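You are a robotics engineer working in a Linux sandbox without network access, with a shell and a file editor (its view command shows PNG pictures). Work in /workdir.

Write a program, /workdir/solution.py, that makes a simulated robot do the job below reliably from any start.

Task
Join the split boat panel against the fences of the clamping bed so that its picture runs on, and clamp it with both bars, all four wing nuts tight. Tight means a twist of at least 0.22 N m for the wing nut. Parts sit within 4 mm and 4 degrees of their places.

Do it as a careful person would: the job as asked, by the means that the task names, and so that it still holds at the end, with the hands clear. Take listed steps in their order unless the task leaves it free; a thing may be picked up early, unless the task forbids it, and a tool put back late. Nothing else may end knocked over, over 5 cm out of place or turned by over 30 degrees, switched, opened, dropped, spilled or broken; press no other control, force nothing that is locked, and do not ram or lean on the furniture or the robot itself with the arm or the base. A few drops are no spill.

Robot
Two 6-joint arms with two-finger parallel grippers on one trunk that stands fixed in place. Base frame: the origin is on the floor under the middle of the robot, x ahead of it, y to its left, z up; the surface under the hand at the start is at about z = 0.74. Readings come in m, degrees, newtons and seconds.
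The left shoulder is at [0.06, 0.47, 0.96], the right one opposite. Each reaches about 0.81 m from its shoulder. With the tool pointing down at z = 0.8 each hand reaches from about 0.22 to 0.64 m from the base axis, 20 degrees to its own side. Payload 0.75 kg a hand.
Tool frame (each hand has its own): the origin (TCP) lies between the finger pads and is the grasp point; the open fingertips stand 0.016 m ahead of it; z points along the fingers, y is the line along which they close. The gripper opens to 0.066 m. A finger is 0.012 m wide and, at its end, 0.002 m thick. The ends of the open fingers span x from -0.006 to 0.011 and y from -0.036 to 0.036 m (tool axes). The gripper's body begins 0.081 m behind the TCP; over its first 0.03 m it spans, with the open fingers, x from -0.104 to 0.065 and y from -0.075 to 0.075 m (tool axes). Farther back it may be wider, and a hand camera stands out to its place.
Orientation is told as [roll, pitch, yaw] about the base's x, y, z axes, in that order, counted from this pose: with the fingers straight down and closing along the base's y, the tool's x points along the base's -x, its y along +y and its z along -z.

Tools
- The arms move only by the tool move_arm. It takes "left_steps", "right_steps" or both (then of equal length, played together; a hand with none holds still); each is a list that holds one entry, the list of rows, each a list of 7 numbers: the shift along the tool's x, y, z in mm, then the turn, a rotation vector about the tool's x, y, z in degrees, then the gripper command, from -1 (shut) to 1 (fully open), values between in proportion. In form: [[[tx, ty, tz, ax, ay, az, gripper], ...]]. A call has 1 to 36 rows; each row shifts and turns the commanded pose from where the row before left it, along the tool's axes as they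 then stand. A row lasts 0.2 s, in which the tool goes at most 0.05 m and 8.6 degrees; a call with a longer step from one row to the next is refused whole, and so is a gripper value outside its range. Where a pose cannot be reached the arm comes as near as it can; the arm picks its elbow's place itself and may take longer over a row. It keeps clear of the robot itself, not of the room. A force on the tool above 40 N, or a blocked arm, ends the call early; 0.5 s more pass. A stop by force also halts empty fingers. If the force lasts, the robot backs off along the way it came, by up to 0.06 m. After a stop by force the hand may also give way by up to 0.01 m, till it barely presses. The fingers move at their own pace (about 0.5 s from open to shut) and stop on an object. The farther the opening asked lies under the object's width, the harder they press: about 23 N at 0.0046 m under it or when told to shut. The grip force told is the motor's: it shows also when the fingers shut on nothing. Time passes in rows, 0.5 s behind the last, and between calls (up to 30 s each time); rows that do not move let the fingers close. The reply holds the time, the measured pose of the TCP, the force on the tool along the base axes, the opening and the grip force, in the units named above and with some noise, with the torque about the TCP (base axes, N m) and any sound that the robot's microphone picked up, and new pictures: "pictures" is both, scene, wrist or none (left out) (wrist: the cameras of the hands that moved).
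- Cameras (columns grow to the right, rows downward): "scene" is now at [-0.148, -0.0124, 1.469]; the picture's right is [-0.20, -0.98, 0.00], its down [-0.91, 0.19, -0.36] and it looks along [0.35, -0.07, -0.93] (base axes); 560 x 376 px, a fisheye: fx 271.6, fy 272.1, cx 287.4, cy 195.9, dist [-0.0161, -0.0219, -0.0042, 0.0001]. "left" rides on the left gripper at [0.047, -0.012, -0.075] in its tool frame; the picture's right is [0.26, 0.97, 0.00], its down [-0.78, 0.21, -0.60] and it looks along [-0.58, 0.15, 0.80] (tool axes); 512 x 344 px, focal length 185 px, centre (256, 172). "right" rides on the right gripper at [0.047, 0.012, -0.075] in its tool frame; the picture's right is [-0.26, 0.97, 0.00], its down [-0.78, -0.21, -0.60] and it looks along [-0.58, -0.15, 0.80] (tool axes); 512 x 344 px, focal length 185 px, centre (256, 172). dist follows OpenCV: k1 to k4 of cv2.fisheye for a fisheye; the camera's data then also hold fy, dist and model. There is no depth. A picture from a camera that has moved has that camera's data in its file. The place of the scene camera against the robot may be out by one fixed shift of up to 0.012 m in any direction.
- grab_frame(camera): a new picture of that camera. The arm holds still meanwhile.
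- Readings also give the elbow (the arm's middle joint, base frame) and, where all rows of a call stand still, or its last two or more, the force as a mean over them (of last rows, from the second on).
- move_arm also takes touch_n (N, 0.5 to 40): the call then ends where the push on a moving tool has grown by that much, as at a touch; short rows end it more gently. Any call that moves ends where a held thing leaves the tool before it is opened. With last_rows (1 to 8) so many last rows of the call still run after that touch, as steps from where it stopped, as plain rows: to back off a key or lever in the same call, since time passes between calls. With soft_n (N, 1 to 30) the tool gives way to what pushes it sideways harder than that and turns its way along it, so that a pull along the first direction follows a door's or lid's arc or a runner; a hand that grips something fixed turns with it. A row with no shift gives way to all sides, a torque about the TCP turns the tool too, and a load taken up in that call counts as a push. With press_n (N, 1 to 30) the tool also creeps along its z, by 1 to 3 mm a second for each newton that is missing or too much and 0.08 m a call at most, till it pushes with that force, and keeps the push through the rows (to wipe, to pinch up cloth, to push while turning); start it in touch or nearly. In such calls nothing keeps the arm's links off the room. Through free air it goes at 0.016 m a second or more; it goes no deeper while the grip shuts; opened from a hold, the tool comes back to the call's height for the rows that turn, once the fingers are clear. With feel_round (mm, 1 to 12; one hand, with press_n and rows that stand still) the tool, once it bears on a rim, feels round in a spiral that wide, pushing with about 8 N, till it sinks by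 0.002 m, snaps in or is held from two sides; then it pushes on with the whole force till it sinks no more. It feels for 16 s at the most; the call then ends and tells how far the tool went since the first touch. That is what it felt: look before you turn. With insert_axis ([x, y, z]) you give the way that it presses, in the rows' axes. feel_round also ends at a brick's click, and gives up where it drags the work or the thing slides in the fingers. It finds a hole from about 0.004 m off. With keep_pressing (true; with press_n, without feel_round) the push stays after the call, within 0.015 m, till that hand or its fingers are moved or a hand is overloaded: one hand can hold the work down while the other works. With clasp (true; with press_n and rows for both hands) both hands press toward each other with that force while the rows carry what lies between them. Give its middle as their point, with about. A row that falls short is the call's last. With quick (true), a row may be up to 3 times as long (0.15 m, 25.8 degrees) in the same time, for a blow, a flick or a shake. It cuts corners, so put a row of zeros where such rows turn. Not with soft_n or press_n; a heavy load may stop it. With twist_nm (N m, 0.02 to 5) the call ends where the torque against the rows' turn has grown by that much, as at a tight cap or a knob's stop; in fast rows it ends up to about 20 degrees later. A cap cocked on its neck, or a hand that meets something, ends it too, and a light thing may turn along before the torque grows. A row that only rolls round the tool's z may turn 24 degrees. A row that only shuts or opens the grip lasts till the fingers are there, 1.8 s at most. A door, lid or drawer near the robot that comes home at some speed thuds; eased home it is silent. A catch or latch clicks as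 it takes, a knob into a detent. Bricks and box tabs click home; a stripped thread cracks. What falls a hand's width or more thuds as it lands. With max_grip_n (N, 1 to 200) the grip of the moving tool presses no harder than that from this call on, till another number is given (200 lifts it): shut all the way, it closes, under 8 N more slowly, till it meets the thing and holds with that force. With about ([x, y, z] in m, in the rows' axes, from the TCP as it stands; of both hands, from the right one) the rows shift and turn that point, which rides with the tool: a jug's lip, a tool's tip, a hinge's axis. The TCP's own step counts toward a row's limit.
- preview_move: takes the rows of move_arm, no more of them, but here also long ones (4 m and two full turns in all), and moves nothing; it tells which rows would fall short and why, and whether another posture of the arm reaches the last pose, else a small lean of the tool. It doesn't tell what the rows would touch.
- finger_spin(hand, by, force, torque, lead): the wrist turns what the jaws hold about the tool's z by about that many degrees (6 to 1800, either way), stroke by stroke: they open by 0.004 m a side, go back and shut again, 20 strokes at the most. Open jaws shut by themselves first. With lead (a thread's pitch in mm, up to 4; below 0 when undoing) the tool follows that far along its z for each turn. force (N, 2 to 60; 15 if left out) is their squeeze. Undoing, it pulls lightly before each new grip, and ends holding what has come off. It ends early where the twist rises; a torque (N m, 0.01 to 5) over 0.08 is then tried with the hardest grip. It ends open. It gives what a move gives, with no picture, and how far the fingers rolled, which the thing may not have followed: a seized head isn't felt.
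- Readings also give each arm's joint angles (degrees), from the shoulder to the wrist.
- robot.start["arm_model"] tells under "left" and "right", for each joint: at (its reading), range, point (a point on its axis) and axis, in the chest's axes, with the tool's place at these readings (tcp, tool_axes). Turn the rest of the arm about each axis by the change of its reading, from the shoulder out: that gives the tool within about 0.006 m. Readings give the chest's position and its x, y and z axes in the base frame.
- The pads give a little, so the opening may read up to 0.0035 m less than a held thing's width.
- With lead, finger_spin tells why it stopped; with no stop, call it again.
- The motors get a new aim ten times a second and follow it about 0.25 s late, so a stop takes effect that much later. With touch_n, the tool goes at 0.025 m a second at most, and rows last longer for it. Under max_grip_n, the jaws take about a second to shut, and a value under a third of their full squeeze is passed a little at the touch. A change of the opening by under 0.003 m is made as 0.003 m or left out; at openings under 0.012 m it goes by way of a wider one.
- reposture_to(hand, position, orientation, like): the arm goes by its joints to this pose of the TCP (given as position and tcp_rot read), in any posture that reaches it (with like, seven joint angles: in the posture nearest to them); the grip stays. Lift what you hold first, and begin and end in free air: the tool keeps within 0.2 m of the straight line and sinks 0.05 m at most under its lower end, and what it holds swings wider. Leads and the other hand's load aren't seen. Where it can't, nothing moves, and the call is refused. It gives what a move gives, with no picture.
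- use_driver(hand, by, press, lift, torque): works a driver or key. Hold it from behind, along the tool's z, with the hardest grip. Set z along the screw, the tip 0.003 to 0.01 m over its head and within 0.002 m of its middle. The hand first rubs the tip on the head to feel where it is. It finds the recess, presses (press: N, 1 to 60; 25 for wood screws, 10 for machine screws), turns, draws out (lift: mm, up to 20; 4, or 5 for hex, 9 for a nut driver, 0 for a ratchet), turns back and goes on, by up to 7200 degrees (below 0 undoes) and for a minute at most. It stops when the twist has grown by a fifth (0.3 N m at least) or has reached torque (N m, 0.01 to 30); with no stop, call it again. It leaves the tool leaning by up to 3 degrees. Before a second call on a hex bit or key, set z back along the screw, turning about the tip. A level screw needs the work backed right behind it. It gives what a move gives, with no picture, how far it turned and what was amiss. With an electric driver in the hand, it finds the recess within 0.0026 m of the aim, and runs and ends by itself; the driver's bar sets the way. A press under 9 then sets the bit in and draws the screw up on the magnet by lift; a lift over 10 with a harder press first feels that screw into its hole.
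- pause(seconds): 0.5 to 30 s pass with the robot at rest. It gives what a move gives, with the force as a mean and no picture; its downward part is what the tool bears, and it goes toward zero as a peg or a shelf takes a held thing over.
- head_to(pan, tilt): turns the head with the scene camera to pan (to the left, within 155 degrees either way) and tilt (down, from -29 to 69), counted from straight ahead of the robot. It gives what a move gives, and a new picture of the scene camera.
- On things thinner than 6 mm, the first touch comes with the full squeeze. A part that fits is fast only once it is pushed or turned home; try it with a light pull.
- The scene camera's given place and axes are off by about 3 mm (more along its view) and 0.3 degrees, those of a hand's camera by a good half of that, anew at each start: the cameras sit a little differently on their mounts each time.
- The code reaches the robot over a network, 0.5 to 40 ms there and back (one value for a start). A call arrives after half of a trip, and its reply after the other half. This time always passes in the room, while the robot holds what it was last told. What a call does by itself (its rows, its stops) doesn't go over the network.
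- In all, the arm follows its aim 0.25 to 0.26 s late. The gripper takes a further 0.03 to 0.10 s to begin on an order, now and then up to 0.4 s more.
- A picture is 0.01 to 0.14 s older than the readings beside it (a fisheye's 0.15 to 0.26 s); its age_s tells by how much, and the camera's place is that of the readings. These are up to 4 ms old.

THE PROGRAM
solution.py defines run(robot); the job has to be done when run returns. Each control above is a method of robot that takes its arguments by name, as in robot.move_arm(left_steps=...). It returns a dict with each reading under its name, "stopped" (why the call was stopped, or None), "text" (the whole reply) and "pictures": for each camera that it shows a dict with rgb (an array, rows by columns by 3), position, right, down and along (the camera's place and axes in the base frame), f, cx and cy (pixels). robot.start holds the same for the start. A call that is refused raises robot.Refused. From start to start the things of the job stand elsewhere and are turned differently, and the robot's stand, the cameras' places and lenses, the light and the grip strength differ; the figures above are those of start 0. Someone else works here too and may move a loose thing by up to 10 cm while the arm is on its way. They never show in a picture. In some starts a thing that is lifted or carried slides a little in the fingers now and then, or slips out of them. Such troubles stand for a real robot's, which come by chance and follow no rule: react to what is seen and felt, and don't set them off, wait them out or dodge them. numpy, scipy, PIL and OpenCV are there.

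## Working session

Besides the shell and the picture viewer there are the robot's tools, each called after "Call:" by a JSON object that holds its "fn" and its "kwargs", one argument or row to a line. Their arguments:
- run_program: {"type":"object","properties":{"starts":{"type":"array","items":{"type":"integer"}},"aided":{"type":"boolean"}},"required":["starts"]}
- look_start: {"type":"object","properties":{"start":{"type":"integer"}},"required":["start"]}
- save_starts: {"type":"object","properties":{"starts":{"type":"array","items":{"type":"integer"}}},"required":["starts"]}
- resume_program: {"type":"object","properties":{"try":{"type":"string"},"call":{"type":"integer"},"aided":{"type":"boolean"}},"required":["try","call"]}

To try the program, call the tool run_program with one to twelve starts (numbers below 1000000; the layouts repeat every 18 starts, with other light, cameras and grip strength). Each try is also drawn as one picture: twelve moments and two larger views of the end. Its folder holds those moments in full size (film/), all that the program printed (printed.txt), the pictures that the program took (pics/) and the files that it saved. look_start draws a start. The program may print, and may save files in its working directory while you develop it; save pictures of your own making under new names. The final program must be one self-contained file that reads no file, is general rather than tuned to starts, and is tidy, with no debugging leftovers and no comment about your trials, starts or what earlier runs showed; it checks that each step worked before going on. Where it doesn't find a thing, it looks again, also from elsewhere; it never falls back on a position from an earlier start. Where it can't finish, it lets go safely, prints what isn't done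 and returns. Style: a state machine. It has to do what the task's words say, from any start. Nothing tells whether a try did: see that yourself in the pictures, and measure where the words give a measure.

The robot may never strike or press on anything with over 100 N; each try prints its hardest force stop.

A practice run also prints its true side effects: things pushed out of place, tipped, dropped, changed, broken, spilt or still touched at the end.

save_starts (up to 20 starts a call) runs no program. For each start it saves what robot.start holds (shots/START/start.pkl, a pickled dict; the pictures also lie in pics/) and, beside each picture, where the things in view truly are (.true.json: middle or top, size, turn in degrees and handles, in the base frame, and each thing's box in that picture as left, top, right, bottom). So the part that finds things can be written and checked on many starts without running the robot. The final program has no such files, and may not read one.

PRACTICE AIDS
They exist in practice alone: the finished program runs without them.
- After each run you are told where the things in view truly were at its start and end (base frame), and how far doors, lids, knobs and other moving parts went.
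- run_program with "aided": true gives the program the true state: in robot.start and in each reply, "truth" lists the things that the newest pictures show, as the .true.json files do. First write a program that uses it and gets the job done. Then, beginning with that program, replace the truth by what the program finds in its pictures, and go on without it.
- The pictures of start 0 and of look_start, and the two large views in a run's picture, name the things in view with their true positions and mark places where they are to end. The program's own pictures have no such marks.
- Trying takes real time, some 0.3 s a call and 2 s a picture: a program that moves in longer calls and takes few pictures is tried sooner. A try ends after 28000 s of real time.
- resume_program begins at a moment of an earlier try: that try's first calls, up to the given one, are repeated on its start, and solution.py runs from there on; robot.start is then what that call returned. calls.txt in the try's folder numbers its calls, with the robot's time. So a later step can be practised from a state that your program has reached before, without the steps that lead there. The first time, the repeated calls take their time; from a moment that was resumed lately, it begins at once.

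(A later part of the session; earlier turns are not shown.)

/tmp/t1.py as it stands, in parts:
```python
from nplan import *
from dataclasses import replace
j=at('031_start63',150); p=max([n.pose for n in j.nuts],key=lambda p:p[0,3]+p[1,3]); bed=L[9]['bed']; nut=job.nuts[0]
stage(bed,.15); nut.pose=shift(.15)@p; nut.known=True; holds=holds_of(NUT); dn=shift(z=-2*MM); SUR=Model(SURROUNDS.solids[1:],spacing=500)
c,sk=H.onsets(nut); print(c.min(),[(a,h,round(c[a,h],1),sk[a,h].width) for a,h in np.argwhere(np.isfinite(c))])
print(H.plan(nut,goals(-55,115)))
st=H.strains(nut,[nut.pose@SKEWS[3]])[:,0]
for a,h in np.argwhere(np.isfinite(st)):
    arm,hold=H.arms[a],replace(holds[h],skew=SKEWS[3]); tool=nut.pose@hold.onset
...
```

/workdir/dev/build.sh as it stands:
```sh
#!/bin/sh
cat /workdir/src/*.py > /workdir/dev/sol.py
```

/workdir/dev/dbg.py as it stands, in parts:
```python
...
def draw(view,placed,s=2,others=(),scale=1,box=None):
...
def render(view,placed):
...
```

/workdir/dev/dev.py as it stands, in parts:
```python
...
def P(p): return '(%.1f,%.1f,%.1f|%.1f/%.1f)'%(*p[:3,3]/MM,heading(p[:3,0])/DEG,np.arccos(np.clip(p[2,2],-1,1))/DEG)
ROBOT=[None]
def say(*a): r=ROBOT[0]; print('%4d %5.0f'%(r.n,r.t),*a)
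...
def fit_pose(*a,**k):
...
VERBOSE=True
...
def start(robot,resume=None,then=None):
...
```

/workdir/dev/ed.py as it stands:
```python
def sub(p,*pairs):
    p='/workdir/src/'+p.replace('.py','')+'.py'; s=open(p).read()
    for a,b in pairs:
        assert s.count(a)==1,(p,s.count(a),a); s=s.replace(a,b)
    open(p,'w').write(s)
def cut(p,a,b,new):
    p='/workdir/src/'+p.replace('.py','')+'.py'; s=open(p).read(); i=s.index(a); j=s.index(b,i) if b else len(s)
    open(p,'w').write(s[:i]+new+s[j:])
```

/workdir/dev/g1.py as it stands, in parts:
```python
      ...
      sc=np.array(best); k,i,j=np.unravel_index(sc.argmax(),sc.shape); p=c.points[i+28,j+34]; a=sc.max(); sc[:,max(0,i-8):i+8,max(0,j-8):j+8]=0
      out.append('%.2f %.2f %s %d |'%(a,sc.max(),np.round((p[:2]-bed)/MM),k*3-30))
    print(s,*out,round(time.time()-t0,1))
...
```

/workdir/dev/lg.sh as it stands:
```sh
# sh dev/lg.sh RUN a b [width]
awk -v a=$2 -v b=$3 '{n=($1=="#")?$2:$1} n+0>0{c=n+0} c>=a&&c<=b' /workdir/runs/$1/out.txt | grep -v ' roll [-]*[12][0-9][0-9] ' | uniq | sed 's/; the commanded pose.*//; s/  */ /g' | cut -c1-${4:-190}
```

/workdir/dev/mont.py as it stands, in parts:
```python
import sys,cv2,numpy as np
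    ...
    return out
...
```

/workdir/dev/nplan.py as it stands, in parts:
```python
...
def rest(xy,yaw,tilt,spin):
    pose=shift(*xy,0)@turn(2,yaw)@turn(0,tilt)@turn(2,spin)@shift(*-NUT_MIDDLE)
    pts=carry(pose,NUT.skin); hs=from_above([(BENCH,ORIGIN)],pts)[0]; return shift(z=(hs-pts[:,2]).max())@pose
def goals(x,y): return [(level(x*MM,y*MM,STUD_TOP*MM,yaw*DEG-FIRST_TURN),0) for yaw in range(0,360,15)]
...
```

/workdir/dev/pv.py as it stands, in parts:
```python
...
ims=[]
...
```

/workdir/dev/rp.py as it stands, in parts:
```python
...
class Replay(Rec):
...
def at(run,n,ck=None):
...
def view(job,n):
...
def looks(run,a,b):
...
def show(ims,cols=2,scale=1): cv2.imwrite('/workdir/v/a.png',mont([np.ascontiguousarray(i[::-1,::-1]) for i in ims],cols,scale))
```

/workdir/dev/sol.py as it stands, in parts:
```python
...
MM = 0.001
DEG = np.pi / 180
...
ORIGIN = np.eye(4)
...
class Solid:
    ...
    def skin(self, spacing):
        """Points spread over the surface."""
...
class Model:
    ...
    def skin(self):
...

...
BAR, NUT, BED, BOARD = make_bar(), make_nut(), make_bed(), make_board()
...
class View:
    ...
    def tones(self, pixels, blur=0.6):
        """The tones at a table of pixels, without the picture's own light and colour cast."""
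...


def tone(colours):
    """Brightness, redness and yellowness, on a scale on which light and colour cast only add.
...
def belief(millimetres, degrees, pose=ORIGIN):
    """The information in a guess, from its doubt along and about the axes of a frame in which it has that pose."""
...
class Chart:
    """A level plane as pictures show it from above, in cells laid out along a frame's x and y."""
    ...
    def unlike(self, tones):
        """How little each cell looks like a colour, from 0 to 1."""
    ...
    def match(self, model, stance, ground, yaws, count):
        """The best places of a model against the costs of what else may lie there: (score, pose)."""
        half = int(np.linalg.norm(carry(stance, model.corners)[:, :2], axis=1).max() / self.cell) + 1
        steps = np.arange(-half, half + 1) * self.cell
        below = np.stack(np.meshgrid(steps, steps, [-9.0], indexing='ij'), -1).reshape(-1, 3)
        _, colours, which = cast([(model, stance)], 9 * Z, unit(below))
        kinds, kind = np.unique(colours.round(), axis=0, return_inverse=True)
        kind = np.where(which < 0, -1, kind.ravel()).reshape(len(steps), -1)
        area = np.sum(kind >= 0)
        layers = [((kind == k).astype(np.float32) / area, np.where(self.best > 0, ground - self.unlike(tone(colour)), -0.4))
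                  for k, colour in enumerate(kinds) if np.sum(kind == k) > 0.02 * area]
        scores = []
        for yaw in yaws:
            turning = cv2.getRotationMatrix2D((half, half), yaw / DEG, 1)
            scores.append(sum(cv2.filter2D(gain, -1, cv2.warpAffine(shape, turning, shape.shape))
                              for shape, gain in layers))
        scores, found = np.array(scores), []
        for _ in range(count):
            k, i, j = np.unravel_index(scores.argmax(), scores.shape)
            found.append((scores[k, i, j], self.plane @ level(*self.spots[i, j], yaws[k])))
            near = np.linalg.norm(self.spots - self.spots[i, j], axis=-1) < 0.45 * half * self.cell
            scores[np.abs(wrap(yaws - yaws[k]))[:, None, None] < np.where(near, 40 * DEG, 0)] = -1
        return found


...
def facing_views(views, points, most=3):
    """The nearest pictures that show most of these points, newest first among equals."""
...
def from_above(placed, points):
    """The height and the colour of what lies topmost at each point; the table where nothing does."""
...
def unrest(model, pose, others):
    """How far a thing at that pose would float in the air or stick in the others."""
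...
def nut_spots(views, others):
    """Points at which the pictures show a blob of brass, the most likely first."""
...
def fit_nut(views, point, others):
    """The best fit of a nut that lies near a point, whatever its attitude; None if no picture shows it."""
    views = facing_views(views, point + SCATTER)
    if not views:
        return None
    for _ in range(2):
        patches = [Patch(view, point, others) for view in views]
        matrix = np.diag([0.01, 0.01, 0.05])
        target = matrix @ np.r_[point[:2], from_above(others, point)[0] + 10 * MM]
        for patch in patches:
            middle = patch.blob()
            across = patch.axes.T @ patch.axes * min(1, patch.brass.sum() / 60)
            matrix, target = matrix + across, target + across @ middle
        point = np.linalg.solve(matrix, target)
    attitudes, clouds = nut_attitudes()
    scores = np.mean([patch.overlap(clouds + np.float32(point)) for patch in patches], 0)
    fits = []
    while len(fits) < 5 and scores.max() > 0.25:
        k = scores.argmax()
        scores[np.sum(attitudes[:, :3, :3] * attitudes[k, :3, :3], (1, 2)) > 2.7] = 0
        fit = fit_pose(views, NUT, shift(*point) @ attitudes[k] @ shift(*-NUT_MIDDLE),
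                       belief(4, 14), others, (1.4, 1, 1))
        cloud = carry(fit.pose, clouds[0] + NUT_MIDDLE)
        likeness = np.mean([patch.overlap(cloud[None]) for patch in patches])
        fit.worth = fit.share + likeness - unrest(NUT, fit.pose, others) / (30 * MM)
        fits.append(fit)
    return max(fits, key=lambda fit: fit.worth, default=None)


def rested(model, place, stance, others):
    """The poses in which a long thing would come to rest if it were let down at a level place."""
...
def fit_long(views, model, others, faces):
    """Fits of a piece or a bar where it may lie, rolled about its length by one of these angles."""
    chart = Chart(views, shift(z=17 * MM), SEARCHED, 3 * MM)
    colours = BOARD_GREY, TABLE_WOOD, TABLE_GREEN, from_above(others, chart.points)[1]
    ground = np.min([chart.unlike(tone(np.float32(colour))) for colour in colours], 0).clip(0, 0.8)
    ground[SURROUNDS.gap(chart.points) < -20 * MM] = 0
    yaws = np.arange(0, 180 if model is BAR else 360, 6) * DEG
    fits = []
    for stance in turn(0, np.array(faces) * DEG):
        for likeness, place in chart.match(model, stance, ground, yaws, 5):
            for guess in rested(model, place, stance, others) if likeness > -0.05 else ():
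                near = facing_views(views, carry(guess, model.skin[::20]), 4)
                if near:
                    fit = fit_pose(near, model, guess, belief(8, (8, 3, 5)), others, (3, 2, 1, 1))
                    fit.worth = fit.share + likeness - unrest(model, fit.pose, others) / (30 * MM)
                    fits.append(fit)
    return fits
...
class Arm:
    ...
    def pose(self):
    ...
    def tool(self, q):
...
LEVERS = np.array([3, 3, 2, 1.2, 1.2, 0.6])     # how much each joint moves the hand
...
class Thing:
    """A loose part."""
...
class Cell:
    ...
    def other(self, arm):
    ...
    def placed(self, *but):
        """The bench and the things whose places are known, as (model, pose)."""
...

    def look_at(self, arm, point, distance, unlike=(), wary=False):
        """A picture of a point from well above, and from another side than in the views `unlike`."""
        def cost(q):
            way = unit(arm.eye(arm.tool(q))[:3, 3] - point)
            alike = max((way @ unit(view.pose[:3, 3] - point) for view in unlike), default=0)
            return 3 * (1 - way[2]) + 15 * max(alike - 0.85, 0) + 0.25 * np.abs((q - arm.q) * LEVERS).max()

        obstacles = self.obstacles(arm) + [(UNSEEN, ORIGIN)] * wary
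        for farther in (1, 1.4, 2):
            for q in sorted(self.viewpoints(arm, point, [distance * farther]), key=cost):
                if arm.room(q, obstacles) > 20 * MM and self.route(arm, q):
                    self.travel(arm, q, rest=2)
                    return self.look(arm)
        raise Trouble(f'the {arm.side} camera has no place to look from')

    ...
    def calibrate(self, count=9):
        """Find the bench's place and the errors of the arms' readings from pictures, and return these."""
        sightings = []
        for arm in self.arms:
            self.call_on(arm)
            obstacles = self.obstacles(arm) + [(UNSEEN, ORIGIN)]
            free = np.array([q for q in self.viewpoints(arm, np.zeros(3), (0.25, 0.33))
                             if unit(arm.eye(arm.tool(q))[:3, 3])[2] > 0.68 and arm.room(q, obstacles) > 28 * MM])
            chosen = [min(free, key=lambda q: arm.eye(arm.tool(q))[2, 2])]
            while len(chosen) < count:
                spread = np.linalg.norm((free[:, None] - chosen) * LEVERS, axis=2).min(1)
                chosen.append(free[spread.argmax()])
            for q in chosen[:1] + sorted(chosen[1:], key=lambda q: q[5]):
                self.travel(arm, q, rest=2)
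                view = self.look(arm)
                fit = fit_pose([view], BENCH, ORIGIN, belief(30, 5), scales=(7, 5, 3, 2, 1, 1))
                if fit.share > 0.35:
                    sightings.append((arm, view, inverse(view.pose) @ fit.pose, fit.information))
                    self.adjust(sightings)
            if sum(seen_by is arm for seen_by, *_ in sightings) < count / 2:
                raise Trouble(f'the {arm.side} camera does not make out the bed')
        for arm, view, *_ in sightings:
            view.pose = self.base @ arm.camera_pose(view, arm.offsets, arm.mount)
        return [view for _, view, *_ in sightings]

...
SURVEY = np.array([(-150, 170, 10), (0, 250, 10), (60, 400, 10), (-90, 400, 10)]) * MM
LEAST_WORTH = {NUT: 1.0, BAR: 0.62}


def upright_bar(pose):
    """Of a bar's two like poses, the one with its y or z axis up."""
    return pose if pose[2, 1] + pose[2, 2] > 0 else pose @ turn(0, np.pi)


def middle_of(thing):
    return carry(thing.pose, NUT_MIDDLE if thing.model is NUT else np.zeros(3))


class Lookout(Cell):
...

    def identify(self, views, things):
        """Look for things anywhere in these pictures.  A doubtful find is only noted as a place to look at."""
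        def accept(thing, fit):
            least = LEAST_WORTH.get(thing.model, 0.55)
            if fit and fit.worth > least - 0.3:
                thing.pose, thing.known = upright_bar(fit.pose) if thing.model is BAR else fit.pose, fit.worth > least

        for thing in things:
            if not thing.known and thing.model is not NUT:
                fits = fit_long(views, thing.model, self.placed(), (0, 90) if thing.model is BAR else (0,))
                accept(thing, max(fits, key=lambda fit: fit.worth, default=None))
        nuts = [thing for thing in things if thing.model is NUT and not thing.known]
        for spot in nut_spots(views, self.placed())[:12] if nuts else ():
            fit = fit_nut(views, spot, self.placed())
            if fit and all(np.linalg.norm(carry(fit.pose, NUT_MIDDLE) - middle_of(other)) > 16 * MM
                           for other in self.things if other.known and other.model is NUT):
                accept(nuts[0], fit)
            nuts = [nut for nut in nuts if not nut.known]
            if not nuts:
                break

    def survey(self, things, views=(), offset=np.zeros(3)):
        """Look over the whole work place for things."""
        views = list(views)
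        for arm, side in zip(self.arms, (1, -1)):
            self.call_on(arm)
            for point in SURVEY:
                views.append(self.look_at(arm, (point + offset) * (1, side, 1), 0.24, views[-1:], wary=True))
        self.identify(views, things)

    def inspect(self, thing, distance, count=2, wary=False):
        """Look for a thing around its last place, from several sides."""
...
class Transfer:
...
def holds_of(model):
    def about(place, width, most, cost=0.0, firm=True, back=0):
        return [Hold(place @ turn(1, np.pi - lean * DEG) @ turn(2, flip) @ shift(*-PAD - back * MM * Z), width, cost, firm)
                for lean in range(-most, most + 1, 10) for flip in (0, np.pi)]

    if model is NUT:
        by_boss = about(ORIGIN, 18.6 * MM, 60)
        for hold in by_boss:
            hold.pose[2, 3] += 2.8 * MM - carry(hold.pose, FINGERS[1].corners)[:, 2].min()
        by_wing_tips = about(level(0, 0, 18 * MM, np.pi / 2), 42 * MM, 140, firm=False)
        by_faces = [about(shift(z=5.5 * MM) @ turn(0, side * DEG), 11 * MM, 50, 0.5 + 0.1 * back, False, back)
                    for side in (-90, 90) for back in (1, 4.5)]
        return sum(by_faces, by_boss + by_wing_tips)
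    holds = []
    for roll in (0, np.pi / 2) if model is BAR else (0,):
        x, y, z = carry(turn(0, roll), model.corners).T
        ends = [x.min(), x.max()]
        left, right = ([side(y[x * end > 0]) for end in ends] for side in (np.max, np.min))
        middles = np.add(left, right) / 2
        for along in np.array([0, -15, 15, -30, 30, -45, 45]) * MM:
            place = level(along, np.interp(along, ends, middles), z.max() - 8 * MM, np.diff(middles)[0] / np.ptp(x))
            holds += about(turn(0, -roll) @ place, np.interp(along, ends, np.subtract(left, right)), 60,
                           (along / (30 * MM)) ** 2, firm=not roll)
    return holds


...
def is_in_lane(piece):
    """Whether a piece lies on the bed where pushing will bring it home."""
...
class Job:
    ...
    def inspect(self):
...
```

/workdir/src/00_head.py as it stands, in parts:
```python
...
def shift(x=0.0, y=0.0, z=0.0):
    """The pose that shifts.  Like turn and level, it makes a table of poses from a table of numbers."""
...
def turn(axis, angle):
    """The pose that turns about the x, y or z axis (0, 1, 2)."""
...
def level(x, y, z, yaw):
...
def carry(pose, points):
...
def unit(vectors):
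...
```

```bash
cd /workdir/dev; python3 - <<'EOF'
from ed import *
cut('55_keep','def upright_bar(','def middle_of','''def canonical(model, pose):
    """Of a bar's or a nut's two like poses, the one with its y or z axis up."""
    if model is BAR and pose[2, 1] + pose[2, 2] < 0:
        return pose @ turn(0, np.pi)
    return pose @ turn(2, np.pi) if model is NUT and pose[2, 1] < 0 else pose


''')
sub('55_keep',("upright_bar(fit.pose) if thing.model is BAR else fit.pose, fit.worth","canonical(thing.model, fit.pose), fit.worth"))
sub('60_plan',('''[about(shift(z=5.5 * MM) @ turn(0, side * DEG), 11 * MM, 50, 0.5 + 0.1 * back, False, back)
                    for side in (-90, 90) for back in (1, 4.5)]''','''[about(shift(z=5.5 * MM) @ turn(0, -np.pi / 2), 11 * MM, 50, 0.5 + 0.1 * back, False, back)
                    for back in (1, 4.5)]'''))
EOF
sh build.sh; sed -i 's/nut.pose=shift(.15)@p;/nut.pose=canonical(NUT,shift(.15)@p);/; /^st=H.strains/,$d' /tmp/t1.py; sed -i 's/^print(H.plan.*/print(H.plan(nut,goals(-55,115))[0])/' /tmp/t1.py;  python3 - < /tmp/t1.py | tail -1
sed -i 's/return shift(z=(hs-pts\[:,2\]).max())@pose/return canonical(NUT,shift(z=(hs-pts[:,2]).max())@pose)/' nplan.py; python3 nlay.py 9 15 6 17 2>&1 | tail -4; sh lg.sh 031_start62 0 110 170 | head -20
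```

```text
21.243893
9 drawn 150 (-4,-357) 11/2 11/2 | (245,429*) 27/3 inf/0 | (-135,-364) 12/2 11/2 | (75,415*) 16/3 16/3
15 drawn 47 (-71,363) 11/2 11/2 | (-61,-390) 11/2 11/2 | (59,-222) 11/2 11/2 | (49,415*) 19/3 17/3
6 drawn 65 (-28,-407*) 16/3 11/2 | (10,408*) 19/2 15/3 | (8,-395) 11/2 11/2 | (112,424*) 19/3 16/3
17 drawn 98 (-116,376) 11/2 12/2 | (-34,-347) 12/2 11/2 | (190,417*) 20/3 17/3
 60 110 identify sun? red(5.2,210.5,9.8|-0.2/0.5) whi(5.0,-204.7,10.7|0.1/0.4) spr(5.7,295.5,9.9|0.0/0.2) cla(-169.3,135.1,9.3|99.9/2.8) cla(-176.4,-202.1,11.3|95.4/4.0) 
 66 138 identify sun?
 84 163 identify sun?
 90 178 identify sun?
 108 207 identify sun?
```

```bash
cd /workdir/dev; cat > /tmp/t2.py <<'EOF'
from rp import *
import time
job=at('031_start62',60); H=job.hands
ns=looks('031_start62',0,60); views=[view(job,n)[1] for n in ns]
sun=job.pieces[0]; true=level(109*MM,-413*MM,6*MM,187*DEG)
near=facing_views(views,carry(true,sun.model.skin[::20]),4); print([ns[[id(v) for v in views].index(id(w))] for w in near])
show([v.rgb[...,::-1] for v in near])
fits=fit_long(views,sun.model,H.placed(sun),(0,))
for f in fits: print(P(f.pose),'%.2f %.2f'%(f.share,f.worth),f.pose[:3,2].round(2))
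EOF
python3 - < /tmp/t2.py
```

```text
[40, 58, 60, 38]
```

View /workdir/v/a.png

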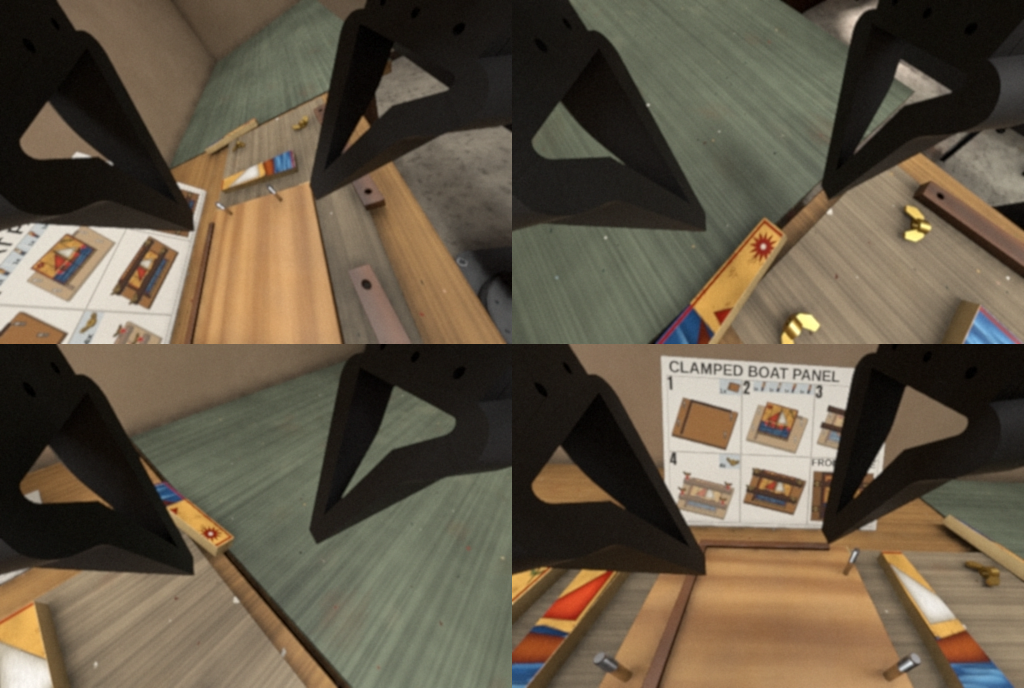

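```bash
cd /workdir/dev; sed -i '/^near=/,$d' /tmp/t2.py; cp /tmp/t2.py /tmp/t2h.py; cat >> /tmp/t2.py <<'EOF'
others=H.placed(sun); model=sun.model
chart = Chart(views, shift(z=17 * MM), SEARCHED, 3 * MM)
colours = BOARD_GREY, TABLE_WOOD, TABLE_GREEN, from_above(others, chart.points)[1]
ground = np.min([chart.unlike(tone(np.float32(colour))) for colour in colours], 0).clip(0, 0.8)
for r in (0,22,-22):
  print(r,[(round(l,2),P(p)) for l,p in chart.match(model, turn(0,r*DEG), ground, np.arange(0,360,6)*DEG, 3)])
rgb=np.exp(chart.tones@np.linalg.inv(TONE_MIX))-14
im=np.vstack([rgb[::-1,::-1,::-1].clip(0,255),np.repeat(ground[::-1,::-1,None]*300,3,2)]).astype(np.uint8)
cv2.imwrite('/workdir/v/a.png',cv2.resize(im,None,fx=2,fy=2))
EOF
python3 - < /tmp/t2.py
```

```text
0 [(np.float32(-0.09), '(111.0,-420.0,17.0|-174.0/0.0)'), (np.float32(-0.1), '(-324.0,150.0,17.0|180.0/0.0)'), (np.float32(-0.11), '(-330.0,150.0,17.0|-6.0/0.0)')]
22 [(np.float32(-0.11), '(111.0,-423.0,17.0|-174.0/0.0)'), (np.float32(-0.11), '(-330.0,153.0,17.0|-6.0/0.0)'), (np.float32(-0.11), '(-324.0,150.0,17.0|180.0/0.0)')]
-22 [(np.float32(-0.06), '(108.0,-417.0,17.0|-174.0/0.0)'), (np.float32(-0.1), '(-324.0,153.0,17.0|180.0/0.0)'), (np.float32(-0.12), '(-330.0,150.0,17.0|0.0/0.0)')]
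```

View /workdir/v/a.png

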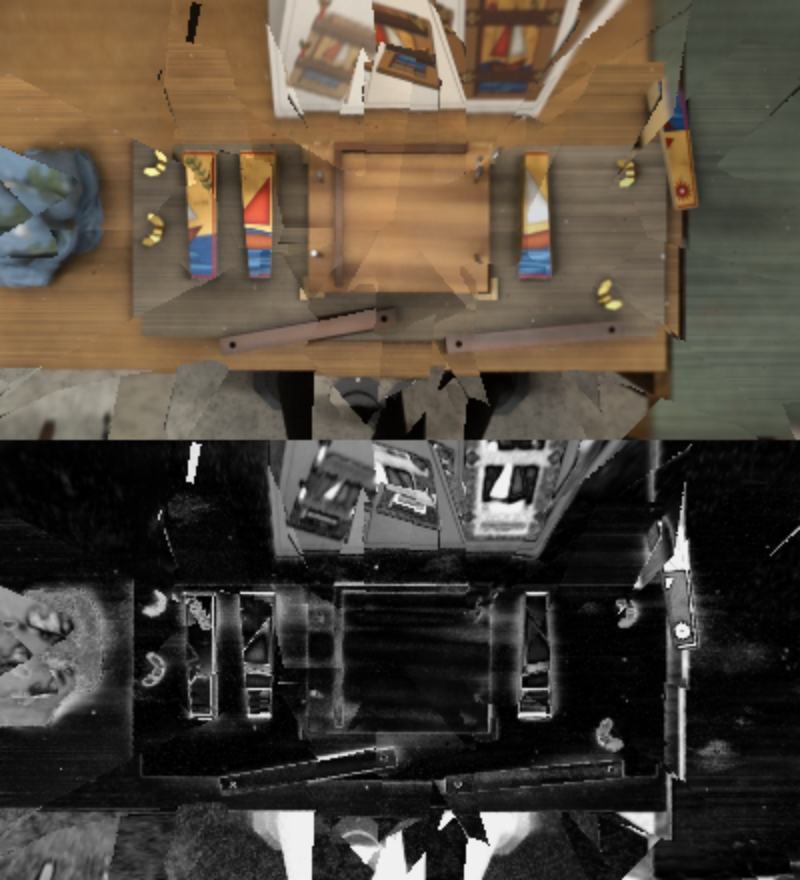

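```bash
cd /workdir/dev; python3 - <<'EOF'
from ed import *
sub('34_find',("if likeness > -0.05 else ()","if likeness > -0.18 else ()"))
EOF
sh build.sh; cp /tmp/t2h.py /tmp/t2.py; cat >> /tmp/t2.py <<'EOF'
t=time.time()
for f in fit_long(views,sun.model,H.placed(sun),(0,)): print(P(f.pose),'%.2f %.2f'%(f.share,f.worth),f.pose[:3,2].round(2))
print(time.time()-t)
for dy in (-413,-417,-420):
  for g in rested(sun.model,level(.110,dy*MM,.017,186*DEG),ORIGIN,H.placed(sun)):
    near = facing_views(views, carry(g, sun.model.skin[::20]), 4); f=fit_pose(near, sun.model, g, belief(8, (8, 3, 5)), H.placed(sun), (3, 2, 1, 1)); print(dy,P(g),P(f.pose),f.share,unrest(sun.model,f.pose,H.placed(sun))/MM)
EOF
python3 - < /tmp/t2.py
```

```text
(110.3,-415.9,4.7|-173.1/18.3) 0.22 0.12 [ 0.03 -0.31  0.95]
(-319.9,147.3,-12.7|177.8/1.0) 0.02 -0.50 [0.02 0.01 1.  ]
(-332.7,140.5,-1.7|-7.3/3.0) 0.07 -0.08 [-0.01 -0.05  1.  ]
3.736877918243408
-413 (110.3,-416.2,4.5|-174.0/18.6) (110.3,-415.8,4.8|-173.1/18.8) 0.2153457306122762 0.547639111144478
-417 (110.3,-419.8,3.6|-174.0/16.1) (110.2,-415.8,4.9|-173.1/18.7) 0.21757086998880712 0.4030947567861265
-420 (110.3,-422.8,3.6|-174.0/16.1) (110.3,-415.9,4.6|-173.1/18.3) 0.22001622765419862 0.4226066661719447
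```

```bash
cd /workdir/dev; python3 - <<'EOF'
from ed import *
sub('55_keep',("fit.worth > least - 0.3:","fit.worth > least - 0.5:"))
EOF
sh build.sh; cat > ../solution.py <<'EOF'
import sys; sys.path.insert(0,'/workdir/dev'); import dev
from dev import *
def then(job):
    job.pieces[0].pose=level(.110,-.416,.005,187*DEG)
    for k in range(14):
        try: job.state=job.state()
        except Trouble as t: print('Trouble',t); job.failed,job.state=job.state,job.recover
        if job.pieces[0].known and is_in_lane(job.pieces[0]): break
def run(robot): dev.start(robot,resume=('031_start62',60),then=then)
EOF
sed -i "s/        if fit.share/        if fit.share/" dev.py; cat >> dev.py <<'EOF'
_long=sol.fit_long
def fit_long(*a):
    fits=_long(*a); VERBOSE and say('    fits',*['%s s%.2f w%.2f'%(P(f.pose),f.share,f.worth) for f in sorted(fits,key=lambda f:-f.worth)[:2]]); return fits
sol.fit_long=fit_long
EOF
```

```text
(no output)
```

Call:
{"fn": "resume_program", "kwargs": {
  "try": "031_start62",
  "call": 60,
  "aided": true
}}

```text
start 62: the program ran to its end; ended at 974 s after 516 calls; force stops 0; side effects: none; picture: runs/039_start62/film.png
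truly, at the start (base frame, m): sun piece middle [0.632, -0.458, 0.758], turned 97.0 degrees; red sail piece middle [0.528, 0.166, 0.762], turned -90.0 degrees; white sail piece middle [0.528, -0.25, 0.762], turned -90.0 degrees; sprig piece middle [0.528, 0.252, 0.762], turned -90.0 degrees; clamping bar middle [0.354, 0.09, 0.762], turned -80.0 degrees; clamping bar middle [0.346, -0.248, 0.762], turned 95.0 degrees; wing nut middle [0.604, 0.317, 0.761], turned 150.0 degrees; wing nut middle [0.593, -0.386, 0.761], turned -178.0 degrees; wing nut middle [0.505, 0.323, 0.761], turned 167.0 degrees; wing nut middle [0.406, -0.361, 0.761], turned 30.0 degrees; clamp work board middle [0.493, -0.045, 0.749], turned -90.0 degrees; clamping bed middle [0.523, -0.045, 0.786], turned -90.0 degrees; blue work t-shirt middle [0.532, 0.502, 0.784], its own corners (two of the hem, then the upper outer ends) [[0.626, 0.51, 0.744], [0.522, 0.483, 0.742], [0.613, 0.631, 0.752], [0.601, 0.443, 0.741]], the middle of its top edge [0.422, 0.534, 0.744], 12% lying open
truly, at the end (base frame, m): sun piece middle [0.632, -0.458, 0.758], turned 97.0 degrees; red sail piece middle [0.528, 0.166, 0.762], turned -90.0 degrees; white sail piece middle [0.528, -0.25, 0.762], turned -90.0 degrees; sprig piece middle [0.528, 0.252, 0.762], turned -90.0 degrees; clamping bar middle [0.354, 0.09, 0.762], turned -80.0 degrees; clamping bar middle [0.346, -0.248, 0.762], turned 95.0 degrees; wing nut middle [0.604, 0.317, 0.761], turned 150.0 degrees; wing nut middle [0.505, 0.323, 0.761], turned 167.0 degrees; wing nut middle [0.406, -0.361, 0.761], turned 30.0 degrees; blue work t-shirt middle [0.532, 0.502, 0.784], its own corners (two of the hem, then the upper outer ends) [[0.626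, 0.51, 0.744], [0.522, 0.483, 0.742], [0.613, 0.631, 0.752], [0.601, 0.443, 0.741]], the middle of its top edge [0.422, 0.534, 0.744], 12% lying open
```

```bash
cd /workdir; d=$(ls -d runs/* | tail -1); echo $d; grep -v "settle\|register" $d/out.txt | cut -c1-200 | head -40
```

```text
runs/039_start62
  66   123     fits (110.1,-416.0,4.6|-173.2/20.1) s0.41 w0.44 (-290.4,-216.2,-2.3|142.9/0.1) s0.03 w-0.10
  66   123 identify sun?
  84   149     fits (109.9,-416.0,4.1|-173.2/20.6) s0.32 w0.25 (-332.5,148.7,-0.6|-3.1/4.5) s0.06 w-0.08
  84   149 identify sun?
  90   165     fits (109.8,-415.9,4.7|-173.2/20.4) s0.41 w0.45 (-333.2,-204.9,1.2|-2.2/0.6) s0.07 w-0.15
  90   165 identify sun?
 108   195     fits (110.1,-415.7,5.0|-173.0/20.1) s0.24 w0.14 (-330.9,-55.0,1.7|174.6/7.4) s0.08 w-0.03
 108   195 identify sun?
 114   207     fits (109.7,-415.8,4.5|-173.2/20.4) s0.41 w0.42 (-333.9,-201.7,-1.4|173.5/2.9) s0.09 w-0.10
 114   207 identify sun?
 132   232     fits (109.9,-415.2,6.1|-173.0/20.0) s0.30 w0.20 (-329.5,167.8,0.4|0.8/1.5) s0.08 w-0.04
 132   232 identify sun?
Trouble the sun piece is not to be seen
 132   232 recover s0.05 n29
 134   239   bench moved (-0.0,0.5,-0.2|0.0/0.2) s0.78 n413 now [523.5  -44.73] [0.523, -0.045, 0.786]
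 140   247     fits (109.4,-416.3,5.1|-173.2/20.2) s0.39 w0.43
 140   247 identify sun?
 158   274     fits (109.8,-416.3,4.3|-173.2/19.1) s0.29 w0.20 (-331.8,144.8,0.9|-2.9/2.0) s0.08 w-0.06
 158   274 identify sun?
 164   289     fits (110.0,-416.4,4.6|-173.2/19.7) s0.41 w0.44 (-290.1,-216.1,-2.8|142.9/0.1) s0.04 w-0.11
 164   289 identify sun?
 182   320     fits (110.0,-416.0,5.1|-173.1/20.1) s0.24 w0.14 (-330.5,98.0,4.7|175.3/4.5) s0.10 w-0.04
 182   320 identify sun?
 188   331     fits (109.7,-416.3,4.7|-173.2/20.2) s0.41 w0.42 (-331.6,-197.4,0.7|174.7/1.8) s0.07 w-0.10
 188   331 identify sun?
 206   357     fits (109.0,-415.7,6.9|-173.1/20.4) s0.31 w0.19 (-334.0,174.4,-4.2|-177.6/2.2) s0.07 w-0.15
 206   357 identify sun?
Trouble the sun piece is not to be seen
 206   357 recover s0.04 n28
 208   364   bench moved (0.0,0.1,-0.1|0.0/0.1) s0.78 n411 now [523.55 -44.64] [0.523, -0.045, 0.786]
 214   372     fits (109.4,-416.5,4.8|-173.2/20.5) s0.39 w0.44
 214   372 identify sun?
 232   397     fits (109.7,-416.3,5.7|-173.1/19.1) s0.33 w0.28 (-332.2,147.9,-0.0|-178.8/4.4) s0.08 w-0.02
 232   397 identify sun?
 238   413     fits (109.7,-416.5,4.3|-173.2/20.1) s0.42 w0.44 (-333.4,-200.6,-0.8|173.1/2.8) s0.08 w-0.07
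 238   413 identify sun?
 256   442     fits (109.7,-416.5,4.9|-173.2/20.4) s0.24 w0.13 (-330.8,96.2,4.7|177.2/3.6) s0.11 w-0.04
 256   442 identify sun?
 262   454     fits (109.6,-416.4,4.5|-173.2/20.4) s0.41 w0.43 (-292.9,-215.3,-1.7|143.0/0.1) s0.04 w-0.08
 262   454 identify sun?
```

```bash
cd /workdir/dev; grep -n "^def " dbg.py; python3 - <<'EOF'
from rp import *
import inspect,dbg
job=at('031_start62',60); H=job.hands; r=Replay('039_start62'); print(sorted(r.log)[:8], looks('039_start62',0,10))
print(inspect.getsource(dbg.overlay) if hasattr(dbg,'overlay') else '')
EOF
```

```text
5:def draw(view,placed,s=2,others=(),scale=1,box=None):
14:def render(view,placed):
17:def sfm_views(run):
[61, 62, 63, 64, 65, 66, 67, 68] []
```

```bash
cd /workdir/dev; sed -n 5,16p dbg.py; cat > /tmp/t3.py <<'EOF'
from rp import *
job=at('031_start62',60); H=job.hands; ROBOT[0]=r=Replay('039_start62',60)
for a in H.arms: a.robot=r
ns=looks('039_start62',60,66); views=[view(job,n)[1] for n in ns]; sun=job.pieces[0]
g=level(.110,-.416,.0046,-173.2*DEG)@turn(0,-20*DEG); ims=[]
for v in views:
    f=fit_pose([v],sun.model,g,belief(3,2),H.placed(sun)); print(P(f.pose),f.share,f.count,v.tint)
    ims.append(draw(v,[(sun.model,f.pose)],1,H.placed(sun)))
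ims.append(render(v,[(sun.model,f.pose)]+H.placed(sun)))
cv2.imwrite('/workdir/v/a.png',np.vstack([np.hstack(ims[:2]),np.hstack(ims[2:4])]))
EOF
python3 - < /tmp/t3.py
```

```text
def draw(view,placed,s=2,others=(),scale=1,box=None):
    im=cv2.resize(view.rgb[...,::-1],None,fx=s,fy=s,interpolation=cv2.INTER_CUBIC)
    for k,(m,p) in enumerate(placed):
        e=find_edges(view,m,p,[*placed[:k],*placed[k+1:],*others],scale,3); uv=view.project(carry(p,e.points))
        good=(e.quality>0.3)&(np.linalg.norm(uv-e.pixels,axis=1)<1.2*scale)
        for a,g in zip(uv,good): cv2.circle(im,tuple((a*s*8-4).astype(int)),7,(0,255,0) if g else (255,0,255),-1,cv2.LINE_AA,3)
    if box is not None:
        c,r=box; x0=int(max(0,c[0]-r)*s); y0=int(max(0,c[1]-r)*s); im=im[y0:y0+int(2*r*s),x0:x0+int(2*r*s)]
    return im
def render(view,placed):
    h,w=view.free.shape; px=np.stack(np.meshgrid(np.arange(w)+.5,np.arange(h)+.5),-1)
    d,c,k=cast(placed,view.pose[:3,3],view.rays(px)); return d.reshape(h,w),c.reshape(h,w,3),k.reshape(h,w)
(110.3,-415.8,5.3|-173.1/19.9) 0.3431098433740415 113.2262483134337 [0.18 0.01 0.01]
(109.8,-416.3,4.9|-173.2/19.8) 0.5989890715864848 149.74726789662122 [0.32 0.01 0.01]
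(109.5,-415.9,5.1|-173.1/20.0) 0.33861622128286073 90.74914730380668 [0.09 0.02 0.01]Traceback (most recent call last):
  File "<stdin>", line 10, in <module>
    arrs = atleast_1d(*tup)
    result = asanyarray(ary)
ValueError: setting an array element with a sequence. The requested array has an inhomogeneous shape after 3 dimensions. The detected shape was (3, 344, 512) + inhomogeneous part.
```

View /workdir/v/a.png

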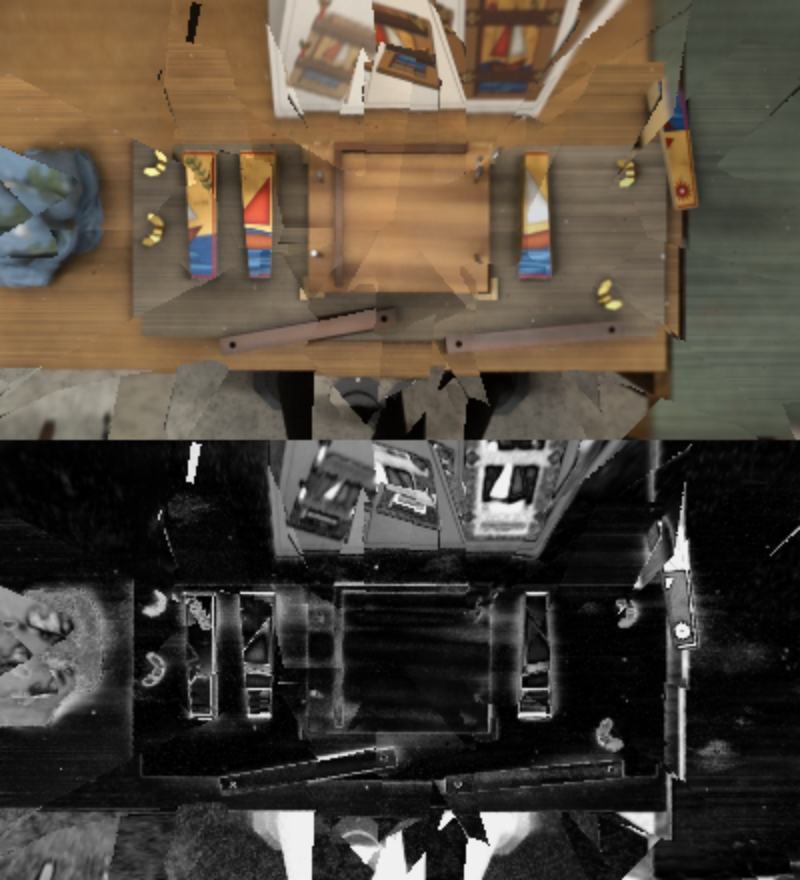

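```bash
cd /workdir/dev; sed -i 's/^ims.append(render.*/ims.append(render(v,[(sun.model,f.pose)]+H.placed(sun))[1][...,::-1].astype(np.uint8))/' /tmp/t3.py; python3 - < /tmp/t3.py >/dev/null
```

```text
(no output)
```

View /workdir/v/a.png

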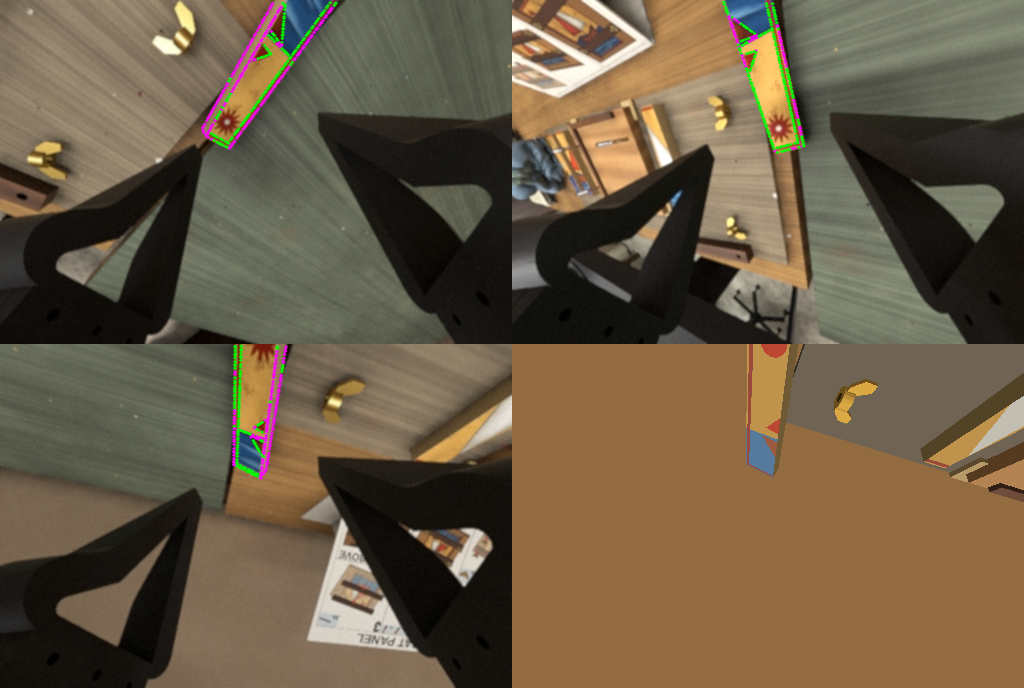

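```bash
cd /workdir/dev; cat > fstat.py <<'EOF'
import sys
from rp import *
import dev; dev.VERBOSE=False
for s in sys.argv[1:]:
    run='031_start'+s; first=min(int(os.path.basename(f)[1:-3]) for f in glob.glob('/workdir/runs/'+run+'/c*.ck'))
    job=at(run,first); H=job.hands; views=[view(job,n)[1] for n in looks(run,0,first)]; out=[]
    for t in job.pieces+job.bars:
        faces=(0,90) if t.model is BAR else (0,)
        a=max(fit_long(views,t.model,H.placed(t),faces),key=lambda f:f.worth,default=None)
        b=max(fit_long(views,t.model,H.placed(),faces),key=lambda f:f.worth,default=None) if t is not job.bars[1] else None
        out.append('%s %s/%s'%(t.name[:3],'%.2f'%a.worth if a else '-','%.2f'%b.worth+('@%d,%d'%tuple(b.pose[:2,3]/MM) if b.worth>.25 else '') if b else '-'))
    print(s,*out,flush=True)
EOF
(python3 fstat.py 54 55 57 58 59 61 > /tmp/n1.txt 2>&1 &); timeout 570 python3 fstat.py 62 63 65 66 68 69 2>&1 | tail; sleep 5; tail /tmp/n1.txt
```

```text
62 sun 0.12/0.12 red 1.03/0.36@5,210 whi 1.11/0.47@4,-204 spr 0.99/0.35@5,295 cla 1.01/0.46@-169,136 cla 0.89/-
63 sun 1.04/0.39@5,-285 red 1.10/0.40@4,211 whi 1.11/0.46@5,-205 spr 0.82/0.24 cla 1.09/0.52@-155,-159 cla 1.09/-
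65 sun 1.04/0.34@5,-285 red 0.93/0.35@23,196 whi 1.05/0.40@-3,-210 spr 1.02/0.38@5,295 cla 1.13/0.45@-155,-159 cla 1.07/-
66 sun 1.07/0.40@4,-284 red 1.02/0.37@4,210 whi 1.14/0.45@-29,-213 spr 0.65/-0.33 cla 1.05/0.26@-204,-218 cla 1.02/-
68 sun 0.99/0.33@5,-284 red 1.04/0.34@13,190 whi 1.12/0.42@6,-205 spr 0.84/0.34@12,269 cla 0.97/0.36@20,94 cla 0.86/-
69 sun 0.69/0.09 red 1.07/0.40@4,210 whi 1.04/0.34@-51,-250 spr 0.82/0.21 cla 1.19/0.56@-156,-159 cla 1.09/-
54 sun 0.90/0.29@0,-303 red 1.04/0.31@4,209 whi 1.09/0.41@5,-205 spr 0.96/0.30@4,295 cla 1.15/0.56@-155,-160 cla 1.11/-
55 sun 1.04/0.34@6,-284 red 1.10/0.37@17,182 whi 1.08/0.43@5,-206 spr 0.93/0.38@3,296 cla 1.03/0.15 cla 0.93/-
57 sun 1.07/0.37@5,-285 red 1.01/0.33@-5,223 whi 1.14/0.44@4,-205 spr 0.91/0.29@4,295 cla 1.16/0.56@-155,-159 cla 0.97/-
58 sun 0.80/0.26@-20,-345 red 1.04/0.40@4,210 whi 1.13/0.46@4,-205 spr 0.98/0.41@4,294 cla 1.12/0.23 cla 0.98/-
59 sun 1.08/0.36@5,-285 red 1.10/0.38@4,210 whi 1.07/0.43@5,-205 spr 0.92/0.37@5,295 cla 1.19/0.66@-155,159 cla 1.05/-
```

```bash
cd /workdir/dev; python3 - <<'EOF'
from ed import *
sub('55_keep',("LEAST_WORTH = {NUT: 1.0, BAR: 0.62}\n",""))
cut('55_keep','    def identify(','    def survey(','''    def accept(self, thing, fits, least):
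        """Take the best fit that is not some other thing.  A doubtful one is only noted as a place to look at."""
        taken = [middle_of(other) for other in self.things if other.known]
        for fit in sorted(fits, key=lambda fit: -fit.worth):
            find = Thing(thing.name, thing.model, canonical(thing.model, fit.pose))
            if fit.worth > least - 0.35 and all(np.linalg.norm(middle_of(find) - spot) > 16 * MM for spot in taken):
                thing.pose, thing.known = find.pose, fit.worth > least
                return

    def identify(self, views, things):
        """Look for things anywhere in these pictures, the plain finds first."""
        for least, thing in itertools.product((0.62, 0.38), things):
            if not thing.known and thing.model is not NUT:
                faces = (0, 90) if thing.model is BAR else (0,)
                self.accept(thing, fit_long(views, thing.model, self.placed(), faces), least)
        nuts = [thing for thing in things if thing.model is NUT and not thing.known]
        for spot in nut_spots(views, self.placed())[:12] if nuts else ():
            self.accept(nuts[0], fit_nut(views, spot, self.placed()), 1.0)
            if not (nuts := [nut for nut in nuts if not nut.known]):
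                break

''')
sub('55_keep',('''        for _ in range(count):
            views.append(self.look_at(arm, point, distance, views, wary))
''','''        for _ in range(count):
            views.append(self.look_at(arm, point, distance, views, wary, thing.pose[:3, 0] * (thing.model is not NUT)))
'''))
sub('34_find',('"""The best fit of a nut that lies near a point, whatever its attitude; None if no picture shows it."""','"""Fits of a nut that lies near a point, whatever its attitude."""'),
("    if not views:\n        return None\n","    if not views:\n        return []\n"),
("    return max(fits, key=lambda fit: fit.worth, default=None)\n","    return fits\n"))
sub('50_cell',('''    def look_at(self, arm, point, distance, unlike=(), wary=False):
        """A picture of a point from well above, and from another side than in the views `unlike`."""
        def cost(q):
            way = unit(arm.eye(arm.tool(q))[:3, 3] - point)
''','''    def look_at(self, arm, point, distance, unlike=(), wary=False, span=np.zeros(3)):
        """A picture of a point from well above, and from another side than in the views `unlike`.

        The direction `span` is to run across the picture, which is wider than high.
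        """
        def cost(q):
            eye = arm.eye(arm.tool(q))
            way = unit(eye[:3, 3] - point)
'''),
("            return 3 * (1 - way[2]) + 15 * max(alike - 0.85, 0) + 0.25 * np.abs((q - arm.q) * LEVERS).max()\n",
 "            travel = np.abs((q - arm.q) * LEVERS).max()\n            return 3 * (1 - way[2]) + 15 * max(alike - 0.85, 0) + 0.25 * travel - (eye[:3, 0] @ span) ** 2\n"))
EOF
sh build.sh; cat > /tmp/t4.py <<'EOF'
from rp import *
job=at('031_start66',512); H=job.hands
print([(P(n.pose),n.known) for n in job.nuts])
ns=looks('031_start66',505,560); print(ns)
EOF
python3 - < /tmp/t4.py; python3 pv.py 031_start66 509-523
```

```text
[('(-54.9,-114.9,60.0|136.9/0.0)', np.True_), ('(-55.0,115.0,67.0|45.4/0.0)', np.True_), ('(-27.4,-419.0,-1.4|160.1/86.9)', np.True_), ('(103.5,357.9,8.7|-54.7/90.5)', np.True_)]
[509, 512, 515, 517, 519, 521, 523, 525, 527, 530, 532, 534, 536, 539, 541, 543, 545, 547, 549, 551, 554, 556, 558, 560]
[509, 512, 515, 517, 519, 521, 523]
```

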